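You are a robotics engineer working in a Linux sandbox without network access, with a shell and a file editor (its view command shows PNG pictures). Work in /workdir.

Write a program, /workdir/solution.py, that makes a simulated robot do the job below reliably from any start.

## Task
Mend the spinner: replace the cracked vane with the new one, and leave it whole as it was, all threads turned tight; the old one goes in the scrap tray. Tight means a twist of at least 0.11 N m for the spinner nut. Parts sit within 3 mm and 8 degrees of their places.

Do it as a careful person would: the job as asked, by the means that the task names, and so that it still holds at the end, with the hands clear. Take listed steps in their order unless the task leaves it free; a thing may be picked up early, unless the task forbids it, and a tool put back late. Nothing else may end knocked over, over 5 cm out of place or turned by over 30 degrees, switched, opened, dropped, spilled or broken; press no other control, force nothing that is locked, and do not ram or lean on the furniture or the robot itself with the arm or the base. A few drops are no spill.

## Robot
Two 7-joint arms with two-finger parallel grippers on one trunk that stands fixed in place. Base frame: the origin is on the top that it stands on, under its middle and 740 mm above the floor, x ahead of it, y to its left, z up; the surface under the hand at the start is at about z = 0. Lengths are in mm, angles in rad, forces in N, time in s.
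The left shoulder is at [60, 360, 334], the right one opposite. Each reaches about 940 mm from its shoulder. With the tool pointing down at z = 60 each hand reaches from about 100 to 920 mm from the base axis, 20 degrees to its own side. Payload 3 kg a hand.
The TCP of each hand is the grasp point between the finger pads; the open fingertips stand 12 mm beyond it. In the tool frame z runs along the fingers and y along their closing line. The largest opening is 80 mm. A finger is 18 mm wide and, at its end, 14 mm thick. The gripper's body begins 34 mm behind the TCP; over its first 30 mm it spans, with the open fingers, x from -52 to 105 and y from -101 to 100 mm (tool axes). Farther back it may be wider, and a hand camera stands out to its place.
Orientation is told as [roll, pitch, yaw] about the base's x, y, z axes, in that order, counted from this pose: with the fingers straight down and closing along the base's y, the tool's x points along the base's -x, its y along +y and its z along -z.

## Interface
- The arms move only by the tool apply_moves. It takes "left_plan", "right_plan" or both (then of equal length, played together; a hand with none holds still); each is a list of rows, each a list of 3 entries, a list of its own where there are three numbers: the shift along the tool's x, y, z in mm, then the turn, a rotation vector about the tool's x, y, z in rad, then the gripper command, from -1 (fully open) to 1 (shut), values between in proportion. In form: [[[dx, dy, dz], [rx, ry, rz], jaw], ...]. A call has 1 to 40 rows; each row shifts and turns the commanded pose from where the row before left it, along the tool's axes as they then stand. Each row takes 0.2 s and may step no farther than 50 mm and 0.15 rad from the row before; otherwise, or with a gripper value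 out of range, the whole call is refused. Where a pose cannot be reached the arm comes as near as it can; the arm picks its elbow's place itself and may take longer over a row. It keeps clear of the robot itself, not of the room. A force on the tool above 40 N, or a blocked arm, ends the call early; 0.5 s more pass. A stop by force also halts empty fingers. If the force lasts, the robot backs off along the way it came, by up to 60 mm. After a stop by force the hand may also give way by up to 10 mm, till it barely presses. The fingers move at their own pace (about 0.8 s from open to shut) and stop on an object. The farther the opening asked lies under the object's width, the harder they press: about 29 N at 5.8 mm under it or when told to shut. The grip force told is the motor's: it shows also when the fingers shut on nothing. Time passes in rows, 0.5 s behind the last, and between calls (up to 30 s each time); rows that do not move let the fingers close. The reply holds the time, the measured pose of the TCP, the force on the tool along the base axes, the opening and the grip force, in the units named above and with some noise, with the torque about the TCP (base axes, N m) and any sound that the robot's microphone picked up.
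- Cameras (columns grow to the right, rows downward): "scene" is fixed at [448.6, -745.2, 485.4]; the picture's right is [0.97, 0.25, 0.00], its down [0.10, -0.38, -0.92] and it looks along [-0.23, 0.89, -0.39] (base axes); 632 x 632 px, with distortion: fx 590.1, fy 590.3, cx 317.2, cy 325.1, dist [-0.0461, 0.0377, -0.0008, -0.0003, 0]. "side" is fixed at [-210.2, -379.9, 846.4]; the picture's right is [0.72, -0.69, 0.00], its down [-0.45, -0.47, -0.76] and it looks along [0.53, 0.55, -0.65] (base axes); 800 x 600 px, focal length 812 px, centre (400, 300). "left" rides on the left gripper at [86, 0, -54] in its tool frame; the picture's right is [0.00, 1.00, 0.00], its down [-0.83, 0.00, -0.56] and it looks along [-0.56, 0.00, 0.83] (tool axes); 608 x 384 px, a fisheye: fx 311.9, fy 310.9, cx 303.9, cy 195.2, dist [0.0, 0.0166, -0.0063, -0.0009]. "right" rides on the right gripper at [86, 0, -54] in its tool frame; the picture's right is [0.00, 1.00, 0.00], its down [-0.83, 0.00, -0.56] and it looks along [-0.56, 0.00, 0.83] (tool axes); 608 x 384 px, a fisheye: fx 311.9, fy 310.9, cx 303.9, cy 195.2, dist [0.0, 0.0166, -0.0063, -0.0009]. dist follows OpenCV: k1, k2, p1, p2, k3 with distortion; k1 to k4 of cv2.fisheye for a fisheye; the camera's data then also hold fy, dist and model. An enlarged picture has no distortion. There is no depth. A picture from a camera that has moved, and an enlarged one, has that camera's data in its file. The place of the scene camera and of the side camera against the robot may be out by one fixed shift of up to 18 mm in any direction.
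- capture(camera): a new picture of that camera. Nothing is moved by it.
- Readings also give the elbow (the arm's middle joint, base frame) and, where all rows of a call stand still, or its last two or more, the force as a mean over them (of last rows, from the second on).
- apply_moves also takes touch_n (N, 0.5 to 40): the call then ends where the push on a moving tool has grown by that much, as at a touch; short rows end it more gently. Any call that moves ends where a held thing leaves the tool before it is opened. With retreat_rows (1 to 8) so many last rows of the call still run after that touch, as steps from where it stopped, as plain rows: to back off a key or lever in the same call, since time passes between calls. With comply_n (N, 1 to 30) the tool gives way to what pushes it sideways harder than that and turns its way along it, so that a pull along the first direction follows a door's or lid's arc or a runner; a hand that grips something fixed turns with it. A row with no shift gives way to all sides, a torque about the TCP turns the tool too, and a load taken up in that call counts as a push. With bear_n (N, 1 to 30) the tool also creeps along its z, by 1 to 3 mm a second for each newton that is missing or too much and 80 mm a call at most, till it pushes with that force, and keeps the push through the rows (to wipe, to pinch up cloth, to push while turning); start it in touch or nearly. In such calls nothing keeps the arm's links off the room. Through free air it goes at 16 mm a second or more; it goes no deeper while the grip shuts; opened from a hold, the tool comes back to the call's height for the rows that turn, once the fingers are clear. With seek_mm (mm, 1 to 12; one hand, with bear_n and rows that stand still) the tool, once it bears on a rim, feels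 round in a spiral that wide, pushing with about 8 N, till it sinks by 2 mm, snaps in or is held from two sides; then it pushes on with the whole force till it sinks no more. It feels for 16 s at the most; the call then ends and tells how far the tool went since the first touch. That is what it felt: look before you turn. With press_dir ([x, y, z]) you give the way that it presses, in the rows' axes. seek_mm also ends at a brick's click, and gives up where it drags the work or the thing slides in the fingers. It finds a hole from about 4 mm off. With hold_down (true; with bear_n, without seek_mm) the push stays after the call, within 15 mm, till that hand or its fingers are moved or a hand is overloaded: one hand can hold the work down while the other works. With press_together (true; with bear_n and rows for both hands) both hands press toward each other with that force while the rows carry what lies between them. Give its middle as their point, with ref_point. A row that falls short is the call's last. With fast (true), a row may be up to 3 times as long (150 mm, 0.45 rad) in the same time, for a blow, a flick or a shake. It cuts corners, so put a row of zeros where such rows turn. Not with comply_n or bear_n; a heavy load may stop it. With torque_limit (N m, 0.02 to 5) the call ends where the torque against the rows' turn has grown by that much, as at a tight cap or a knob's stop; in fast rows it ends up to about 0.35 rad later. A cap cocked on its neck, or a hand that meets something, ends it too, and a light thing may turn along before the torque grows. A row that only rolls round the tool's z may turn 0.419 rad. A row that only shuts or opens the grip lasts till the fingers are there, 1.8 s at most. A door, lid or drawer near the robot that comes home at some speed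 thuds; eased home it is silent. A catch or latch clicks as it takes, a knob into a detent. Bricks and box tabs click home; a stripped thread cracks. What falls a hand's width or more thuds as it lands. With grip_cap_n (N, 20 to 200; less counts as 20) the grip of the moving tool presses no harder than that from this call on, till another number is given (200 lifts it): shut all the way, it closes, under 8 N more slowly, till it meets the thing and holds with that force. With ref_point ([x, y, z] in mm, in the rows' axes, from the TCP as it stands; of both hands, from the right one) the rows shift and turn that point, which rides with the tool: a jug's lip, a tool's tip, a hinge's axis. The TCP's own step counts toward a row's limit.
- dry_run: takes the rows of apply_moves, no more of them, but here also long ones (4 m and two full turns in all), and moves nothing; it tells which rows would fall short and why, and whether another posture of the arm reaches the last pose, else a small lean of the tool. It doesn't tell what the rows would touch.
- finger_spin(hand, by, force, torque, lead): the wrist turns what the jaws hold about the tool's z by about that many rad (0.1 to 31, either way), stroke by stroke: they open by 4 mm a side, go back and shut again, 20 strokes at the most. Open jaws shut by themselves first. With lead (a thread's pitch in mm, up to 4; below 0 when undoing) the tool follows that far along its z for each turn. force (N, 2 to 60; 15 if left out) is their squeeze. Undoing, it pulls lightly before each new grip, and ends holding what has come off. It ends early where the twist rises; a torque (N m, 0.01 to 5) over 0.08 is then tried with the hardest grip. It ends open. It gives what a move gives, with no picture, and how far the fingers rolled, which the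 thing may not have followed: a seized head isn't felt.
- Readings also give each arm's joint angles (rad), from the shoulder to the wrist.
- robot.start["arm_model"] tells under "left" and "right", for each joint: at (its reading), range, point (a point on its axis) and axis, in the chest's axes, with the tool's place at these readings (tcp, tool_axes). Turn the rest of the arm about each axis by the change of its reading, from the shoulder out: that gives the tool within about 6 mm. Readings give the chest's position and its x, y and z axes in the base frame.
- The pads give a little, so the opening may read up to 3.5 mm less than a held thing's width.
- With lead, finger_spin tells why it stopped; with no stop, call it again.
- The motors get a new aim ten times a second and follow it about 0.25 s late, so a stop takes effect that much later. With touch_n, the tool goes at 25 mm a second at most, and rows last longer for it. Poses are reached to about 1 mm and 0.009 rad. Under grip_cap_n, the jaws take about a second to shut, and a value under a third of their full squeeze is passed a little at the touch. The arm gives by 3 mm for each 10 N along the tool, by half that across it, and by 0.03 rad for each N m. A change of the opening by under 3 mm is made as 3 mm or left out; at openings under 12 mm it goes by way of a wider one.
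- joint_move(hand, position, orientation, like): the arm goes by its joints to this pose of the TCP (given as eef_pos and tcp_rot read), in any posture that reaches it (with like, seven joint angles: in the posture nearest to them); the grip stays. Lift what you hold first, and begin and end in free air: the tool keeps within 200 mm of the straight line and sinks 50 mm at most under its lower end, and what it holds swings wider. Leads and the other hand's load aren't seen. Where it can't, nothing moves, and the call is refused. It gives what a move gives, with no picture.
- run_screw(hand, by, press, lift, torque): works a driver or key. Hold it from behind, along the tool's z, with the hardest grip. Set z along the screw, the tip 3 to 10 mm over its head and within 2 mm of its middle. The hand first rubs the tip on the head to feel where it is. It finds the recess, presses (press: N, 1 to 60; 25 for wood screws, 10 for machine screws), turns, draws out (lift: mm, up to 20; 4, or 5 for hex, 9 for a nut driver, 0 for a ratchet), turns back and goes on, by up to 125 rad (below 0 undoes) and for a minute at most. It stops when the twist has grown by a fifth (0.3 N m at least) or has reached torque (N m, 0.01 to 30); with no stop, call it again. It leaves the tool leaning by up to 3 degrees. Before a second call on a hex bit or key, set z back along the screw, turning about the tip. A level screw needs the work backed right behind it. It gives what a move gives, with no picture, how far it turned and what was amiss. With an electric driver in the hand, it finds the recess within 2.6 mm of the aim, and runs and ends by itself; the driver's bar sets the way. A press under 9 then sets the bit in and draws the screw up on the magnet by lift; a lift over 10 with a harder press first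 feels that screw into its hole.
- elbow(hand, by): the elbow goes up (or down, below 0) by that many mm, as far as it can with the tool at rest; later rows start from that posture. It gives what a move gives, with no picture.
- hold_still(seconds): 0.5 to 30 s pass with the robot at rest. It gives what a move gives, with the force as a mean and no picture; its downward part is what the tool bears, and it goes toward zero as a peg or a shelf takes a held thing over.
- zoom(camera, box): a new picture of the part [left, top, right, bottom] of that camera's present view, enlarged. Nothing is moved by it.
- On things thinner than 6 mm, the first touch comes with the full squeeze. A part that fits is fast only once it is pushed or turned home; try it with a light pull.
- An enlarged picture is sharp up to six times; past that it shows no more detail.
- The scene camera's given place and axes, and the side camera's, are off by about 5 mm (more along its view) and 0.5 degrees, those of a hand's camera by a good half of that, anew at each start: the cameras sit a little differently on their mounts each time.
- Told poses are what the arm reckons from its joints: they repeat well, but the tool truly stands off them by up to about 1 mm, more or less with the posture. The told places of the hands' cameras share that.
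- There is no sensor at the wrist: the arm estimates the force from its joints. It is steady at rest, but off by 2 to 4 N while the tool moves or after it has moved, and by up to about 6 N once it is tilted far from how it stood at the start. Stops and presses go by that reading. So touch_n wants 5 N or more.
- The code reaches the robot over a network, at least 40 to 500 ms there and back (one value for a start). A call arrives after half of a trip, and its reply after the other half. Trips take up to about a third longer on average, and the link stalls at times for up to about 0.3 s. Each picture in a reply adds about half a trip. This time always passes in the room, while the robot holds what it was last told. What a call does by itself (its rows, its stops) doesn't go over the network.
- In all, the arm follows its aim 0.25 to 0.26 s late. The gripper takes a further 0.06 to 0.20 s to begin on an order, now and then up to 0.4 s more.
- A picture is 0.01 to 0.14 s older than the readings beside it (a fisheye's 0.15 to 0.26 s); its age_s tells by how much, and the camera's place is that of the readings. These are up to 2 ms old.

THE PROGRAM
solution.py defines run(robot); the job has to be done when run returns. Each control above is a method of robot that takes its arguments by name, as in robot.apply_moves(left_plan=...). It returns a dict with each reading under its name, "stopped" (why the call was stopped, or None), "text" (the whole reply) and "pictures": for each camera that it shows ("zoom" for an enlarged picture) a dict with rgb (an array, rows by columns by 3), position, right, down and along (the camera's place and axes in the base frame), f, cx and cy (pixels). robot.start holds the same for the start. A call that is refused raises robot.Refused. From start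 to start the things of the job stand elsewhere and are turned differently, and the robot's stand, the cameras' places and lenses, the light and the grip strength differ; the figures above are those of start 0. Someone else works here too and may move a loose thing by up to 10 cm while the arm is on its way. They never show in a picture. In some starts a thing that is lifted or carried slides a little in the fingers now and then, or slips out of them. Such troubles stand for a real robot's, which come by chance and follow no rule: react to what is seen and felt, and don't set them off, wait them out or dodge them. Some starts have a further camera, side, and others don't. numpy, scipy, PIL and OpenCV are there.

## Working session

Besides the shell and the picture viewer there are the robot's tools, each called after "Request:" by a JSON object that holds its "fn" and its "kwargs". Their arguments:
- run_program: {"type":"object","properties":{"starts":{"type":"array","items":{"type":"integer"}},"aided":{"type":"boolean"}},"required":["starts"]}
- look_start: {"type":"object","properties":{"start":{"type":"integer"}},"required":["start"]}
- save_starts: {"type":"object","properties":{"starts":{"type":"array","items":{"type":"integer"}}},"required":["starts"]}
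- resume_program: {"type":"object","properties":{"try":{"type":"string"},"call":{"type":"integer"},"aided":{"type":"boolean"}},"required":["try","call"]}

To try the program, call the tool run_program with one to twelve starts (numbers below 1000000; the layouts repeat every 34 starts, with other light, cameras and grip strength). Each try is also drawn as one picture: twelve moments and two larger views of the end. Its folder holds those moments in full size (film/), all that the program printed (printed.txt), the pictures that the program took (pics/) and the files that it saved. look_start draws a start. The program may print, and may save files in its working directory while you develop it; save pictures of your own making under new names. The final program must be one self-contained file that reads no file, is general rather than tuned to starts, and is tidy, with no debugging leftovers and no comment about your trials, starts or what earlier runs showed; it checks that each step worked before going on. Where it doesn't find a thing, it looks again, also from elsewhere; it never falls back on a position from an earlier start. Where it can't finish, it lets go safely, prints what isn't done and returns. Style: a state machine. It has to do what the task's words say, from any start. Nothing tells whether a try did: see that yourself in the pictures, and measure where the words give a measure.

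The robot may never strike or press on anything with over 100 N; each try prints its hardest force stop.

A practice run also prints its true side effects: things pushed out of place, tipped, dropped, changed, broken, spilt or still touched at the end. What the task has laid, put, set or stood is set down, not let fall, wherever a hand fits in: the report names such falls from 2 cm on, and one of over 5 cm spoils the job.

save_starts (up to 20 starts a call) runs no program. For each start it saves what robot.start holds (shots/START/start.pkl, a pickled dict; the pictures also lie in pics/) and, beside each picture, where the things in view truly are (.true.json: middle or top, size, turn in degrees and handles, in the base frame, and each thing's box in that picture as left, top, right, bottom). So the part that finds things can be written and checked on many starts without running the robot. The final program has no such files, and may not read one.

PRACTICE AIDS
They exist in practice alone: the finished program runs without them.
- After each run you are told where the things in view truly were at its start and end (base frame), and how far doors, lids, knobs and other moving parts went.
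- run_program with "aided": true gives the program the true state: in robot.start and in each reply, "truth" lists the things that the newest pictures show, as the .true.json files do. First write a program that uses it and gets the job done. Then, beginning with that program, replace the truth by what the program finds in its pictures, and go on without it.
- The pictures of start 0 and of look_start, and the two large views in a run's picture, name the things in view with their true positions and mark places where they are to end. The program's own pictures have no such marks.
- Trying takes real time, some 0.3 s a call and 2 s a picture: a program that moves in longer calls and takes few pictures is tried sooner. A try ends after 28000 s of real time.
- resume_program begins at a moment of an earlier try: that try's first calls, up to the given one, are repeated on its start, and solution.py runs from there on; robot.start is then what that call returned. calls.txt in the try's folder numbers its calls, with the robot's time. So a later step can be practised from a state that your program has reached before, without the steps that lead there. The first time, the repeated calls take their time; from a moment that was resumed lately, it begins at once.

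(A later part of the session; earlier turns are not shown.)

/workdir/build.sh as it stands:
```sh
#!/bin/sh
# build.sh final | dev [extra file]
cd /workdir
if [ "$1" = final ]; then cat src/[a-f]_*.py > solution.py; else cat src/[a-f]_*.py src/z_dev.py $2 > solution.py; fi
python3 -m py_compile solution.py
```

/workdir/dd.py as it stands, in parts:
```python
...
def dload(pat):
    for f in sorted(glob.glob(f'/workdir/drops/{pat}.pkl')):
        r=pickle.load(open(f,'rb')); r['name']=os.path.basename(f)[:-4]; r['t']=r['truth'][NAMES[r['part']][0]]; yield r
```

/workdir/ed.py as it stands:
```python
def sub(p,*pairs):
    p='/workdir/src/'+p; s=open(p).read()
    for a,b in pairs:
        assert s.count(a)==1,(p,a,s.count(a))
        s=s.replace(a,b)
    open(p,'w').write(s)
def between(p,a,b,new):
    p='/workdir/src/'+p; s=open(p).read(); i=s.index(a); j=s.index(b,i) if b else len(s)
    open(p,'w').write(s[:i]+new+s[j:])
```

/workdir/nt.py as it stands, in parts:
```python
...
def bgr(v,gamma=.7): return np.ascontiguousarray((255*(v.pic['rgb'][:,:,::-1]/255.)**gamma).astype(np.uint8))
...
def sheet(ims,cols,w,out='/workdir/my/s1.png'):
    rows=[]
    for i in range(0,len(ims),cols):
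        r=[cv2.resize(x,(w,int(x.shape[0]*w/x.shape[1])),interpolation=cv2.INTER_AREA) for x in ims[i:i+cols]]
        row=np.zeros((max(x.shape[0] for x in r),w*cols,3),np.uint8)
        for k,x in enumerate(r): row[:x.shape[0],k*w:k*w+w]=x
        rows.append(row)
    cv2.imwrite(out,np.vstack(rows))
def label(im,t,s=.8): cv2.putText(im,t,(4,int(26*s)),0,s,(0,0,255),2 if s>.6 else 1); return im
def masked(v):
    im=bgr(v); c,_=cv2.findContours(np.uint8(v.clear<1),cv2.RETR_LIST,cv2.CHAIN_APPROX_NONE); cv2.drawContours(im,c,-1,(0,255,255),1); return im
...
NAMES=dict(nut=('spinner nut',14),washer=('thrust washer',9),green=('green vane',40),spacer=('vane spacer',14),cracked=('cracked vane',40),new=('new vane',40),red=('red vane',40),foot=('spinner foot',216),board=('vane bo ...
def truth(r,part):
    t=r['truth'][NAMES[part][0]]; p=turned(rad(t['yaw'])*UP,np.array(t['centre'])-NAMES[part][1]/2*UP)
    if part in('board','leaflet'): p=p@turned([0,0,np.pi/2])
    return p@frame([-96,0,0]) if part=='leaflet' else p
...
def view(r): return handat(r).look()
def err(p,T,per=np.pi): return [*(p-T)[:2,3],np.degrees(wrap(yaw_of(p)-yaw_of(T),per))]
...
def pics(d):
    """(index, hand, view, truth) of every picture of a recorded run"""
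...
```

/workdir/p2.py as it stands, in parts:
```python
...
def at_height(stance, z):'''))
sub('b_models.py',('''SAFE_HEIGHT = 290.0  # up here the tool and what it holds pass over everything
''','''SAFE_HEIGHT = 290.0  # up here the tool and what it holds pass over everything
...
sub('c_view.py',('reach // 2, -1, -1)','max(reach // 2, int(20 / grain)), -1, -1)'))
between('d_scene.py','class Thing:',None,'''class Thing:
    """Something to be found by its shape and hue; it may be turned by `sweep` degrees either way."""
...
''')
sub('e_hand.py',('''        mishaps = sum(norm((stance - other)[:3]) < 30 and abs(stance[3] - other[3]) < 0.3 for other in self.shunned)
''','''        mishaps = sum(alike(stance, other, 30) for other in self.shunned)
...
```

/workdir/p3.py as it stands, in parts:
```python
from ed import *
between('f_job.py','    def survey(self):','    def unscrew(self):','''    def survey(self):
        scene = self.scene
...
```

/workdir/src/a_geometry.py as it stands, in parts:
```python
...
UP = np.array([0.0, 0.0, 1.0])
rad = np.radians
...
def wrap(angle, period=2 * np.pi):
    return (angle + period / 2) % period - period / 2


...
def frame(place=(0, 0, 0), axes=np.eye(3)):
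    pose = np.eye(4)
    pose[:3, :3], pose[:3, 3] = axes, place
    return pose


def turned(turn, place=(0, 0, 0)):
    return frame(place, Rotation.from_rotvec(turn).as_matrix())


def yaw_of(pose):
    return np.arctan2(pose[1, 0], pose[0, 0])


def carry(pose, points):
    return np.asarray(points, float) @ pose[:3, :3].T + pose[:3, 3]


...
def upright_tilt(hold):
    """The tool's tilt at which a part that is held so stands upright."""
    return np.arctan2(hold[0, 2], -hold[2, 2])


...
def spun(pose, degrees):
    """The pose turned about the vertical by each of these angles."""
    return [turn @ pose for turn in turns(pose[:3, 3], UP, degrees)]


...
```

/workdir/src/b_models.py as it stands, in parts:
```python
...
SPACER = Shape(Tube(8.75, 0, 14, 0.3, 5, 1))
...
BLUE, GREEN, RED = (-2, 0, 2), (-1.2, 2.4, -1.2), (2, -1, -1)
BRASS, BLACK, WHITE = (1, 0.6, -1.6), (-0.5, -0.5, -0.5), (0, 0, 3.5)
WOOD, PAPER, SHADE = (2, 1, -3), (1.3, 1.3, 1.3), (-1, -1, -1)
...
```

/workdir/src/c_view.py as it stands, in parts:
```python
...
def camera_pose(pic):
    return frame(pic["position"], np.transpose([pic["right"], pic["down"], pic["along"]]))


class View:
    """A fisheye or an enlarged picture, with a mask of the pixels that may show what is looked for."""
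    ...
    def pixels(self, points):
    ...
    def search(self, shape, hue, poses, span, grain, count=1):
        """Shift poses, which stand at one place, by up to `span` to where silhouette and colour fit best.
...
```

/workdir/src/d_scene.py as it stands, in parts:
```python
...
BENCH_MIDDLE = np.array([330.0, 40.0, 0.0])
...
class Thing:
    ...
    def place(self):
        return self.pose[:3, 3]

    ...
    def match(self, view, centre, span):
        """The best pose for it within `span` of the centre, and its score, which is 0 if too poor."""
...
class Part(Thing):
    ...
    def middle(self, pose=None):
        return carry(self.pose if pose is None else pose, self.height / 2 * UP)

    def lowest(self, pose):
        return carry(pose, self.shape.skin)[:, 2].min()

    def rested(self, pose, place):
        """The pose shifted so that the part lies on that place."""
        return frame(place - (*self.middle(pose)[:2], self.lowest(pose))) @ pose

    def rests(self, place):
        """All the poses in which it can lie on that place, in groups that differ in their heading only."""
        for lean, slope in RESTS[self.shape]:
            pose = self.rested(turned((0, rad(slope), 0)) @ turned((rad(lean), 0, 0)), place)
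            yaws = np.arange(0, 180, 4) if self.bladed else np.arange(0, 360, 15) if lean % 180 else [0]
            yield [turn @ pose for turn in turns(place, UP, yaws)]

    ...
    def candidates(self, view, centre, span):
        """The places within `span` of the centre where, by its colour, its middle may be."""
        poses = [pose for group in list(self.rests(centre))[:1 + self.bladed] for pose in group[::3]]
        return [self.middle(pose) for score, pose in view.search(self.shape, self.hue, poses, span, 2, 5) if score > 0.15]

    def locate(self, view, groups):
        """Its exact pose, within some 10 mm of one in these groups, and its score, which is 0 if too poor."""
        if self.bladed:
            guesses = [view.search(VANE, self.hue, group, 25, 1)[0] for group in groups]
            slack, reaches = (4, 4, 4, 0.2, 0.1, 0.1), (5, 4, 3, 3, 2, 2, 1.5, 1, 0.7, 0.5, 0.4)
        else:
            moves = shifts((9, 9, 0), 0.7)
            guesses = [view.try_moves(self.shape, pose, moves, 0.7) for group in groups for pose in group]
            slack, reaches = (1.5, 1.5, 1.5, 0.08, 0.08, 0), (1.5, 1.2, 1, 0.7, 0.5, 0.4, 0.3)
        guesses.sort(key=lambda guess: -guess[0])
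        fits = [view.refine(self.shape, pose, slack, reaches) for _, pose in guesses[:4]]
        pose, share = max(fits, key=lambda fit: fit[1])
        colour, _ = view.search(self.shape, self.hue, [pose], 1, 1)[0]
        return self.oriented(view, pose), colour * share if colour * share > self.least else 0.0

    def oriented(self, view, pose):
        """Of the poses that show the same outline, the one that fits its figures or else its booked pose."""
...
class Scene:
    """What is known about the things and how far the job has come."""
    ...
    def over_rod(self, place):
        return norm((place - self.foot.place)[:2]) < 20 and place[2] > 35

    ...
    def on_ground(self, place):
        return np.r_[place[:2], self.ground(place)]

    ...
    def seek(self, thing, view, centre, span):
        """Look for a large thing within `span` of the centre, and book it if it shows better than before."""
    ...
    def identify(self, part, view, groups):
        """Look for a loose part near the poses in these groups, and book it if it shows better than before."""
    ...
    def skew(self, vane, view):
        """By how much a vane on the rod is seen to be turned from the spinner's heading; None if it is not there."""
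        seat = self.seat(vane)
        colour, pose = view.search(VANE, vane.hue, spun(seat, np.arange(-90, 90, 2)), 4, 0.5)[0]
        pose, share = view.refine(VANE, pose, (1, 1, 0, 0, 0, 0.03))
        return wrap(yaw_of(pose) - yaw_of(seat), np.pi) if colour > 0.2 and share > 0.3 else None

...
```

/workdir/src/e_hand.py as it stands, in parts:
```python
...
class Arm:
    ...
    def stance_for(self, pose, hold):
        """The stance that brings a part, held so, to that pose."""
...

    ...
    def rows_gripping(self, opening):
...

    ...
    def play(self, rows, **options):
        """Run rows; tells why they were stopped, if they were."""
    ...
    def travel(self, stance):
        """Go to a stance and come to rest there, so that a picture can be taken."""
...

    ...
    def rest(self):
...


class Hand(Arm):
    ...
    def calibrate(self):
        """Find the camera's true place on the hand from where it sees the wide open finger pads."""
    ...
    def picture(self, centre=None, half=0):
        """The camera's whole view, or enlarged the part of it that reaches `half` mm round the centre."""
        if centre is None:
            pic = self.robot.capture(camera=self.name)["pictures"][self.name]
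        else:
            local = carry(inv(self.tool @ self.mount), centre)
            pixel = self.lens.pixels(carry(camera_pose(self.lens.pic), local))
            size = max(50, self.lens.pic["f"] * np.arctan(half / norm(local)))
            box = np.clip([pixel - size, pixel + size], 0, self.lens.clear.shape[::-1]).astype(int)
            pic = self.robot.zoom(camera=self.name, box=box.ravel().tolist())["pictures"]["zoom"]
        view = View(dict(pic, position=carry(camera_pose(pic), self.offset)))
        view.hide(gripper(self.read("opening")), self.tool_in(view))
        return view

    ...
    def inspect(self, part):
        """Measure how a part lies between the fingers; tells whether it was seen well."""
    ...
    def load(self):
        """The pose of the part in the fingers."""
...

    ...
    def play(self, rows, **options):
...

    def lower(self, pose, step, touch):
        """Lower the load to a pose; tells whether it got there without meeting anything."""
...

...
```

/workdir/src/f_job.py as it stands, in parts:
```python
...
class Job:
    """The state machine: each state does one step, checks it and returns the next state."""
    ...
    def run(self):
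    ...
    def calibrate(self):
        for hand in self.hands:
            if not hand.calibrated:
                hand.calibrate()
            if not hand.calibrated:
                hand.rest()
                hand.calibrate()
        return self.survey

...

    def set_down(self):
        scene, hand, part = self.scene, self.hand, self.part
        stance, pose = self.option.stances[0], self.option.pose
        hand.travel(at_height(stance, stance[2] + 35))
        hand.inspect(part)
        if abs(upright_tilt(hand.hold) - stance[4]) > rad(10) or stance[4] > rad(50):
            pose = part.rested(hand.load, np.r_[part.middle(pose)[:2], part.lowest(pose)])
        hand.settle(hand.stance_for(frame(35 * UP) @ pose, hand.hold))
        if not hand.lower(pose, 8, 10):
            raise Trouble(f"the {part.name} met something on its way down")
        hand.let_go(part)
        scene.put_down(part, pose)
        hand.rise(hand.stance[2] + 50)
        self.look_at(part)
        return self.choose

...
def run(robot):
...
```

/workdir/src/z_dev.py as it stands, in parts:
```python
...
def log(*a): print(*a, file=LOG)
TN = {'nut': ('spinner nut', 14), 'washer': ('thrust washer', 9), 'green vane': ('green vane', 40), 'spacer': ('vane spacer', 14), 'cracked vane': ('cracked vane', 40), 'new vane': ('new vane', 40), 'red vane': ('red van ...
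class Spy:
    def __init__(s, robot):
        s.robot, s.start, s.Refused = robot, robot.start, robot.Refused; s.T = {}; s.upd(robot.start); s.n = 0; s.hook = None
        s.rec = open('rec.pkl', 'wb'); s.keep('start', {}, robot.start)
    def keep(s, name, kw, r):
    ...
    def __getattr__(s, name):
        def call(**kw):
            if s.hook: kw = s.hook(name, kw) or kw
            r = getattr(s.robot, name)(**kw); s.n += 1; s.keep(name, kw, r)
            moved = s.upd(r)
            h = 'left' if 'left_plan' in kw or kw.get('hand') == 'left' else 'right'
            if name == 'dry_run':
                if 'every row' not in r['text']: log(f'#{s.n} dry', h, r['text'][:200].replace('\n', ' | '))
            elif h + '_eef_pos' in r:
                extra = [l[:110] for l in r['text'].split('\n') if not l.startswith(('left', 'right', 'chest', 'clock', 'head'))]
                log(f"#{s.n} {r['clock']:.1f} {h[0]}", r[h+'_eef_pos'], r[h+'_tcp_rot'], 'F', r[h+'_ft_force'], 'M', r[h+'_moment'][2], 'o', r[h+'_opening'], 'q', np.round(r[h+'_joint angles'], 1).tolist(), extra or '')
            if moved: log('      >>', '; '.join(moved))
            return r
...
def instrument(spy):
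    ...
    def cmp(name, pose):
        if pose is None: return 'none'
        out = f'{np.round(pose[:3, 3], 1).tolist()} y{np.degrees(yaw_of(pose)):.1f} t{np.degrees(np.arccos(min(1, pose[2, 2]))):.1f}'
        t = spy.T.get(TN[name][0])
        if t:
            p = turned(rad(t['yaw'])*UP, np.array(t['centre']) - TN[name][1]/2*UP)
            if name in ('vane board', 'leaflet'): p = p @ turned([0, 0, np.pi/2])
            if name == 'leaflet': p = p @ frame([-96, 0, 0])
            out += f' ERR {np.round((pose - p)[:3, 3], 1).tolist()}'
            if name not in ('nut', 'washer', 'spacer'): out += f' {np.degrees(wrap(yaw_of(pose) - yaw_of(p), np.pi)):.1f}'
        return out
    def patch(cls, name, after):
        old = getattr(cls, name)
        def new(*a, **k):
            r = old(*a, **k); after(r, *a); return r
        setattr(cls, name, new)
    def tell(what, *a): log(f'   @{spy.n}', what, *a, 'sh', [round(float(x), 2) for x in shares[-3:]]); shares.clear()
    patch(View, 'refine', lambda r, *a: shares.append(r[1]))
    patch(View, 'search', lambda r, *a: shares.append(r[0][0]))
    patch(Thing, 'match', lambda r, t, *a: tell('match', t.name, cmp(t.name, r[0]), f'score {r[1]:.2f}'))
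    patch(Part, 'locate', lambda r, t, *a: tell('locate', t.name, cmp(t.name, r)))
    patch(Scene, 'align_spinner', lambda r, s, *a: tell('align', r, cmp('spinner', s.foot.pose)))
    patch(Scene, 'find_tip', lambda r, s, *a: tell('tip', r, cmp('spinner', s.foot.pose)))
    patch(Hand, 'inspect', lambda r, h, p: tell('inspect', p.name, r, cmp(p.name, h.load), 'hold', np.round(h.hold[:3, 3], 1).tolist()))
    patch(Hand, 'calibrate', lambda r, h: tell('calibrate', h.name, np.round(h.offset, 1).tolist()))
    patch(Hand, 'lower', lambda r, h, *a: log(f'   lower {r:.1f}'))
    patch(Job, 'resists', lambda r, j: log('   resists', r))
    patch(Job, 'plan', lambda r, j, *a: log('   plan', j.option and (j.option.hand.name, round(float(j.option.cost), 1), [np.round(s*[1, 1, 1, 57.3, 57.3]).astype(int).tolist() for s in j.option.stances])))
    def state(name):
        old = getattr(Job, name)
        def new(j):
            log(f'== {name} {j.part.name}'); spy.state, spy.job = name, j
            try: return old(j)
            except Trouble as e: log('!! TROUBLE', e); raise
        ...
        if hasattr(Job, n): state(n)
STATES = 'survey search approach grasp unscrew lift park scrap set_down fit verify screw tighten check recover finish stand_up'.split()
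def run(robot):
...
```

```bash
cd /workdir; cat > p4.py <<'E'
from ed import *
between('f_job.py','    def set_down(self):','        if not hand.lower(pose, 8, 10)','''    def set_down(self):
        """Hover with the load, see that it has not swung in the fingers, and lower it."""
        scene, hand, part, pose = self.scene, self.hand, self.part, self.option.pose
        hand.travel(hand.stance_for(frame(35 * UP) @ pose, hand.hold))
        hand.inspect(part)
        if abs(wrap(upright_tilt(hand.hold) - upright_tilt(self.option.hold))) > rad(6):
            return self.choose
        pose = part.rested(hand.load, np.r_[part.middle(hand.load)[:2], part.lowest(pose)])
''')
sub('f_job.py',('''                hand.rest()
                hand.calibrate()
''','''                hand.play(hand.rows_gripping(80))
                hand.rest()
                hand.calibrate()
'''))
sub('e_hand.py',('''            pixel = self.lens.pixels(carry(camera_pose(self.lens.pic), local))
''','''            corner = self.lens.clear.shape[::-1]
            pixel = np.clip(self.lens.pixels(carry(camera_pose(self.lens.pic), local)), 0, corner)
'''),('0, self.lens.clear.shape[::-1]).astype(int)','0, corner).astype(int)'))
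sub('z_dev.py',("""    patch(Part, 'locate', lambda r, t, *a: tell('locate', t.name, cmp(t.name, r)))
""","""    patch(Part, 'locate', lambda r, t, *a: tell('locate', t.name, cmp(t.name, r[0]), f'score {r[1]:.2f}'))
    patch(Part, 'candidates', lambda r, t, *a: tell('candidates', t.name, np.round(r).astype(int).tolist()))
    patch(Scene, 'skew', lambda r, s, t, *a: tell('skew', t.name, r if r is None else round(float(np.degrees(r)), 1)))
"""),("log(f'   lower {r:.1f}')","log(f'   lower {r}')"),("STATES = 'survey search approach","STATES = 'survey search read approach"),("finish stand_up'","finish unload'"),
("""        t = spy.T.get(TN[name][0])
        if t:
""","""        t = spy.T.get(TN[name][0])
        if t and (t['tilt'] > 3 or pose[2, 2] < .998):
            out += f" ERR {np.round(carry(pose, TN[name][1]/2*UP) - t['centre'], 1).tolist()} true tilt {t['tilt']}"
        elif t:
"""),
("""            r = getattr(s.robot, name)(**kw); s.n += 1; s.keep(name, kw, r)
""","""            r = getattr(s.robot, name)(**kw); s.n += 1
            if s.fake: r = dict(r, stopped=s.fake); s.fake = None
            s.keep(name, kw, r)
"""),("s.hook = None","s.hook = s.fake = None"))
E
python3 p4.py; ./build.sh final; cat > n18.py <<'E'
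from nt import *
import sys,re
KEY={'nut':'nut','washer':'washer','green vane':'green','spacer':'spacer','cracked vane':'cracked','new vane':'new','red vane':'red'}
def scene_at(r):
    sc=Scene(); sc.stack=[]; sc.loose=[]
    for k in('leaflet','board','tray','foot'):
        if NAMES[k][0] in r['truth']: o=getattr(sc,k); o.pose=truth(r,k); o.pose[2,3]=0; o.score=1
    for k in('red','cracked','new','spacer','green','washer','nut'):
        if NAMES[k][0] not in r['truth']: continue
        p=getattr(sc,k); p.pose=truth(r,k); p.score=1; p.t=r['truth'][NAMES[k][0]]
        if sc.over_rod(p.place) and abs(p.place[2]-p.seat)<7: sc.stack.append(p)
        elif -5<p.place[2]<15: sc.loose.append(p)
    return sc
if __name__=='__main__':
  rng=np.random.default_rng(0); R={}
  for d in sorted(glob.glob('runs/014_start*'))[int(sys.argv[1])::2]:
    what={}; st=''
    for l in open(d+'/log.txt'):
        if l.startswith('=='): st=l.split()[1]
        m=re.match(r'\s+@(\d+) (locate|match) (.*?) (\[|none)',l)
        if m: what.setdefault(int(m[1]),[]).append((st,m[2],m[3]))
    S=Scene()
    for i,h,v,T in pics(d):
        for st,kind,name in what.get(i,[]):
            if st=='survey':
                k={'leaflet':'leaflet','vane board':'board','spinner':'foot','scrap tray':'tray','new vane':'new'}[name]; o=getattr(S,k); tt=truth(T,k)
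                if k=='new':
                    c=o.candidates(S.masked(v,o),S.on_ground(S.board.place),170); R.setdefault('survey new',[]).append([len(c),norm((c[0]-tt[:3,3])[:2]),0,0]); continue
                S.seek(o,v,BENCH_MIDDLE,400)
                R.setdefault('survey '+k,[]).append([o.score,*err(o.pose,tt)]); continue
            if kind!='locate': continue
            sc=scene_at(T); p=getattr(sc,KEY[name])
            if st in('verify','check') and p in sc.stack:
                sc.foot.pose=turned(yaw_of(sc.red.pose)*UP,sc.foot.place+[*rng.uniform(-1,1,2),0]); s=sc.skew(p,v)
                R.setdefault(f'{st} {name}',[]).append([s is None,np.degrees(wrap((s or 0)-yaw_of(p.pose)+yaw_of(sc.red.pose),np.pi)),0,0]); continue
            if p not in sc.loose or p.t['tilt']>3: continue
            true=p.pose; px=v.pixels(p.middle())
            if not(0.25<px[0]/v.clear.shape[1]<.75 and .25<px[1]/v.clear.shape[0]<.75): continue
            p.pose=frame([*rng.uniform(-2,2,2),0])@p.pose; p.score=0
            sc.identify(p,v,[spun(p.pose,np.arange(-6,7,3) if p.bladed else [0])] if st=='grasp' else p.rests(sc.on_ground(p.middle())))
            e=np.r_[(p.pose-true)[:3,3]@turned(h.yaw*UP)[:3,:3],np.degrees(wrap(yaw_of(p.pose)-yaw_of(true)))]
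            R.setdefault(f"{st} {'vane' if p.bladed else name}",[]).append([p.score,*e])
            if p.score<.25 or norm(e[:3])>2.5 or abs(e[3])>2: print(d,i,st,name,round(p.score,2),e.round(1))
  pickle.dump(R,open(f'my/n18_{sys.argv[1]}.pkl','wb'))
E
cat > n18s.py <<'E'
import pickle,numpy as np
np.set_printoptions(suppress=True,linewidth=200)
A,B=[pickle.load(open(f'my/n18_{i}.pkl','rb')) for i in(0,1)]
for k in sorted({*A,*B}):
    a=np.array(A.get(k,[])+B.get(k,[]),float); print(k.ljust(20),len(a),'score',np.percentile(a[:,0],[0,10,50,100]).round(2),'mean',a[:,1:].mean(0).round(1),'sd',a[:,1:].std(0).round(1),'max',np.abs(a[:,1:]).max(0).round(1))
E
(python3 n18.py 0 > o1.txt 2>&1 & python3 n18.py 1 > o2.txt 2>&1; wait); cat o1.txt o2.txt; python3 n18s.py
```

```text
runs/014_start10 99 set_down spacer 0 [-2.1 -0.   0.   0. ]
runs/014_start10 148 approach spacer 0 [ 0.3 -2.1  0.   0. ]
runs/014_start2 60 set_down washer 0.64 [ 2.3  0.8 -0.5 -0. ]
runs/014_start4 97 set_down spacer 0.22 [0.5 0.3 0.  0. ]
runs/014_start4 151 approach spacer 0 [0.8 1.  0.  0. ]
runs/014_start8 96 set_down spacer 0 [-0.   0.4  0.   0. ]
runs/014_start8 198 grasp spacer 0 [-0.8 -0.5  0.   0. ]
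runs/014_start8 213 grasp spacer 0 [-0.6 -1.9  0.   0. ]
runs/014_start1 102 set_down spacer 0 [-0.3  1.   0.   0. ]
runs/014_start1 180 approach spacer 0 [-0.5 -2.4  0.   0. ]
runs/014_start5 99 set_down spacer 0 [0.7 1.2 0.  0. ]
runs/014_start5 152 approach spacer 0 [-2.2 -0.2  0.   0. ]
runs/014_start5 175 approach green vane 0.56 [19.7 19.1  0.  -3.6]
runs/014_start7 96 set_down spacer 0 [ 1.6 -0.2  0.   0. ]
runs/014_start7 147 approach spacer 0 [1.3 1.5 0.  0. ]
approach nut         11 score [0.74 0.77 0.79 0.82] mean [ 0.6  0.7  0.  -0. ] sd [0.5 0.3 0.  0. ] max [1.3 1.4 0.  0. ]
approach spacer      14 score [0.   0.   0.32 0.43] mean [-0.1 -0.2  0.  -0. ] sd [0.9 1.3 0.  0. ] max [2.2 2.4 0.  0. ]
approach vane        28 score [0.37 0.4  0.45 0.56] mean [ 0.8  0.8  0.  -0.1] sd [3.7 3.6 0.  0.8] max [19.7 19.1  0.   3.6]
approach washer      10 score [0.64 0.64 0.66 0.7 ] mean [ 0.7  0.4 -0.5 -0. ] sd [0.8 0.5 0.  0. ] max [2.1 1.1 0.5 0. ]
check green vane     8 score [0. 0. 0. 0.] mean [-0.2  0.   0. ] sd [0.3 0.  0. ] max [0.6 0.  0. ]
check new vane       8 score [0. 0. 0. 0.] mean [0.1 0.  0. ] sd [0.3 0.  0. ] max [0.7 0.  0. ]
check red vane       8 score [0. 0. 0. 0.] mean [0.1 0.  0. ] sd [0.3 0.  0. ] max [0.5 0.  0. ]
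check vane           8 score [0.62 0.63 0.66 0.68] mean [0.3 0.2 0.  0.2] sd [1.1 0.9 0.  0.2] max [2.  1.8 0.  0.6]
grasp nut            10 score [0.83 0.84 0.87 0.9 ] mean [ 0.2  0.5  0.  -0. ] sd [1.1 0.5 0.  0. ] max [2.  1.2 0.  0. ]
grasp spacer         14 score [0.   0.09 0.43 0.48] mean [-0.3  0.   0.   0. ] sd [0.5 0.8 0.  0. ] max [0.9 1.9 0.  0. ]
grasp vane           23 score [0.35 0.37 0.44 0.51] mean [0.3 0.  0.  0. ] sd [0.6 0.4 0.  0.4] max [1.4 0.9 0.  0.7]
grasp washer         10 score [0.4  0.42 0.45 0.5 ] mean [ 0.2  0.3 -0.5 -0. ] sd [1.  0.5 0.  0. ] max [1.8 1.  0.5 0. ]
set_down nut         12 score [0.77 0.77 0.8  0.86] mean [ 0.7  0.4  0.  -0. ] sd [0.6 0.5 0.  0. ] max [1.3 1.1 0.  0. ]
set_down spacer      12 score [0.   0.   0.24 0.47] mean [-0.1  0.2  0.  -0. ] sd [0.8 0.8 0.  0. ] max [2.1 2.1 0.  0. ]
set_down vane        24 score [0.37 0.39 0.45 0.63] mean [0.  0.1 0.  0. ] sd [0.6 0.5 0.  0.3] max [1.5 0.9 0.  0.6]
set_down washer      12 score [0.63 0.64 0.66 0.7 ] mean [ 0.9  0.4 -0.5 -0. ] sd [0.8 0.4 0.  0. ] max [2.3 1.2 0.5 0. ]
survey board         14 score [0.59 0.6  0.65 0.68] mean [-0.2 -0.7  0.3] sd [2.1 2.  0.3] max [3.3 3.9 0.9]
survey foot          14 score [0.33 0.39 0.45 0.54] mean [ 0.1 -0.5 -0.9] sd [1.1 1.1 2.9] max [ 2.5  2.1 11.2]
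survey leaflet       28 score [0.11 0.17 0.24 0.33] mean [ 1.4 -3.3 -0.1] sd [1.8 1.8 0.3] max [5.  6.4 0.5]
survey new           14 score [2. 2. 2. 3.] mean [2.6 0.  0. ] sd [1.1 0.  0. ] max [4.9 0.  0. ]
survey tray          14 score [0.22 0.23 0.31 0.46] mean [ 4.6  2.8 -0.1] sd [2.2 2.  0.9] max [7.7 5.9 1.5]
verify green vane    10 score [0. 0. 0. 0.] mean [-0.1  0.   0. ] sd [0.4 0.  0. ] max [0.8 0.  0. ]
verify new vane      14 score [0. 0. 0. 0.] mean [0.2 0.  0. ] sd [0.4 0.  0. ] max [0.8 0.  0. ]
```

```bash
cd /workdir; rm -f my/s1.png; cat > n19.py <<'E'
from n18 import *
from dd import *
items=[]
if not os.path.exists('my/spacers.pkl'):
  for d in sorted(glob.glob('runs/014_start*')):
    what={}
    for l in open(d+'/log.txt'):
        if l.startswith('=='): st=l.split()[1]
        m=re.match(r'\s+@(\d+) locate spacer',l)
        if m: what[int(m[1])]=st
    for i,h,v,T in pics(d):
        if i in what:
            sc=scene_at(T)
            if sc.spacer in sc.loose and sc.spacer.t['tilt']<3: items.append((f'{d[14:]}_{i} {what[i]}',v.pic,np.uint8(sc.masked(v,sc.spacer).clear),sc.spacer.pose))
  for r in dload('spacer*'):
    if r['tag']!='tile' and 0<r['t']['centre'][2]<30: items.append((r['name'][7:],r['pic'],r['clear'],truth(r,'spacer')))
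  pickle.dump(items,open('my/spacers.pkl','wb'))
items=pickle.load(open('my/spacers.pkl','rb')); p=Scene().spacer; ims=[]; A=[]
H=[WHITE,(-1.5,0,5),(-3,0,6),(0,0,6),(-2,-1,8)]
orf=View.refine; last=[]
def rf(s,*a,**k):
    r=orf(s,*a,**k); last.append(r[1]); return r
View.refine=rf
for name,pic,clear,T in items:
    v=View(pic); v.clear=np.float32(clear); px=v.pixels(T[:3,3])
    if not(.2<px[0]/clear.shape[1]<.8 and .2<px[1]/clear.shape[0]<.8): continue
    last.clear(); pose,s=p.locate(v,p.rests(T[:3,3])); sh=max(last)
    cols=[v.search(SPACER,h,[pose],1,1)[0][0] for h in H]; A.append([sh,*cols])
    if cols[0]<.3 or sh<.6: print(name,round(sh,2),np.round(cols,2)); ims.append(label(bgr(v),name,.6))
print(np.percentile(A,[0,10,50],axis=0).round(2)); sheet(ims[:12],6,300)
E
python3 n19.py
```

```text
1_102 set_down 0.64 [0.26 0.36 0.46 0.31 0.42]
1_180 approach 0.65 [0.27 0.37 0.47 0.33 0.43]
10_99 set_down 0.7 [0.21 0.31 0.4  0.25 0.35]
10_148 approach 0.69 [0.24 0.33 0.43 0.28 0.38]
4_97 set_down 0.79 [0.27 0.36 0.45 0.31 0.41]
4_151 approach 0.7 [0.27 0.35 0.44 0.3  0.4 ]
5_99 set_down 0.69 [0.21 0.31 0.41 0.25 0.36]
5_152 approach 0.68 [0.23 0.33 0.43 0.27 0.38]
7_96 set_down 0.69 [0.22 0.35 0.45 0.28 0.41]
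7_147 approach 0.7 [0.23 0.33 0.43 0.29 0.39]
8_96 set_down 0.71 [0.23 0.32 0.41 0.27 0.37]
8_191 set_down 0.9 [0.29 0.27 0.2  0.34 0.31]
8_195 approach 0.86 [0.29 0.27 0.2  0.34 0.31]
8_198 grasp 0.74 [-0.06 -0.09 -0.13 -0.02 -0.07]
8_213 grasp 0.79 [0.2  0.17 0.1  0.27 0.22]
13_130_far 0.54 [0.54 0.53 0.47 0.59 0.57]
16_161_far 0.55 [0.48 0.56 0.6  0.56 0.6 ]
18_169_hover 0.96 [0.28 0.26 0.22 0.3  0.28]
21_165_far 0.54 [0.48 0.45 0.32 0.58 0.54]
23_169_far 0.54 [0.47 0.45 0.37 0.52 0.5 ]
[[ 0.54 -0.06 -0.09 -0.13 -0.02 -0.07]
 [ 0.64  0.23  0.28  0.23  0.27  0.33]
 [ 0.81  0.5   0.53  0.5   0.51  0.55]]
```

View /workdir/my/s1.png

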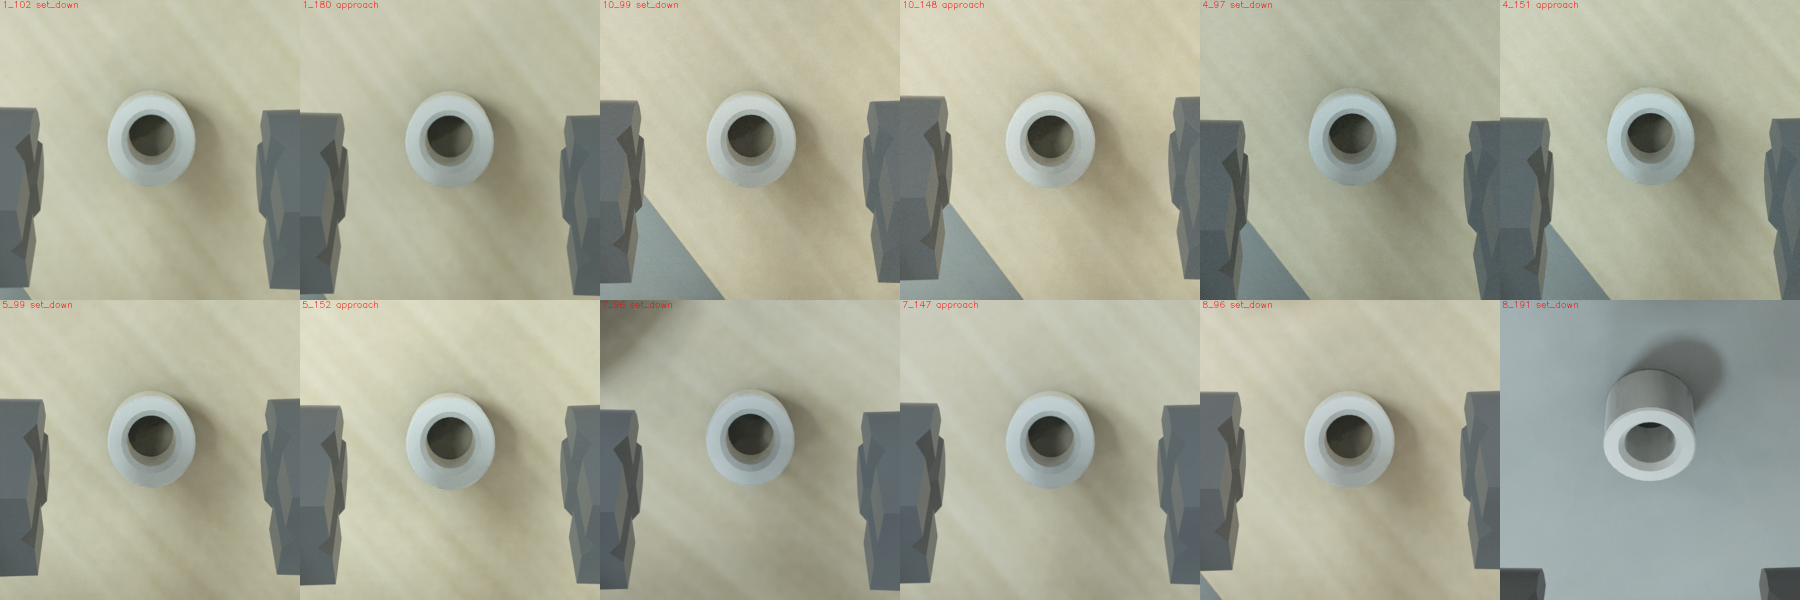

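```bash
cd /workdir; cat > p5.py <<'E'
from ed import *
sub('b_models.py',('(0, 0, 3.5)','(-1.5, -0.5, 6)'))
sub('d_scene.py',('''        colour, _ = view.search(self.shape, self.hue, [pose], 1, 1)[0]
''','''        colour, _ = view.search(self.shape, self.hue, [pose], 1, 1)[0]
        if self.hue in (BLACK, WHITE):  # in shade or on the foot these hardly stand out
            colour = max(colour, 0.35)
'''))
E
python3 p5.py; (python3 n16.py 0 spacer > o1.txt 2>&1 & python3 n16.py 1 spacer > o2.txt 2>&1; wait); cat o1.txt o2.txt
cat > x3.py <<'E'


def EXPERIMENT(spy):
    rng = np.random.default_rng(int(abs(spy.start['right_eef_pos'][1]) * 10 + abs(spy.start['left_eef_pos'][0]) * 1000) + SEED)
    job = Job(spy); carries = [0]; picks = set(rng.choice(np.arange(1, 14), SLIPS, replace=False).tolist()); log('PICKS', picks)
    def hook(name, kw):
        key = job.hand.name + '_plan'
        if name != 'apply_moves' or not job.hand.part or key not in kw or spy.state not in ('set_down', 'fit', 'scrap') or len(kw[key]) < 9 or 'touch_n' in kw: return
        carries[0] += 1
        if carries[0] not in picks: return
        rows = [list(r) for r in kw[key]]; k = int(rng.integers(1, len(rows) - 2))
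        for r in rows[k:]: r[2] = 1 - (job.hand.part.width + 8) / 40
        log('INJECT slip', job.hand.part.name, k, 'of', len(rows)); spy.fake = 'injected slip'
        return {key: rows[:k + 2] + [[[0, 0, 0], [0, 0, 0], rows[-1][2]]]}
    spy.hook = hook; job.run()
SEED, SLIPS = 0, 3
E
./build.sh dev x3.py
```

```text
014_10_144 spacer 0 12 [360. 270.  16.] [0.53 0.46 0.37 0.23 0.16 0.11]
spacer 9 [8 0 0 0 0 0 0 0 0 1] score [0.32 0.33 0.42] dist [ 4.1  9.8 11.1] false [0.24 0.35 0.46]
014_1_167 spacer 0 13 [360. 270.  16.] [0.59 0.51 0.49 0.45 0.36 0.29]
spacer 11 [8 1 1 0 0 0 0 0 0 1] score [0.21 0.4  0.46] dist [ 1.9  6.  11.3] false [0.3  0.51 0.72]
```

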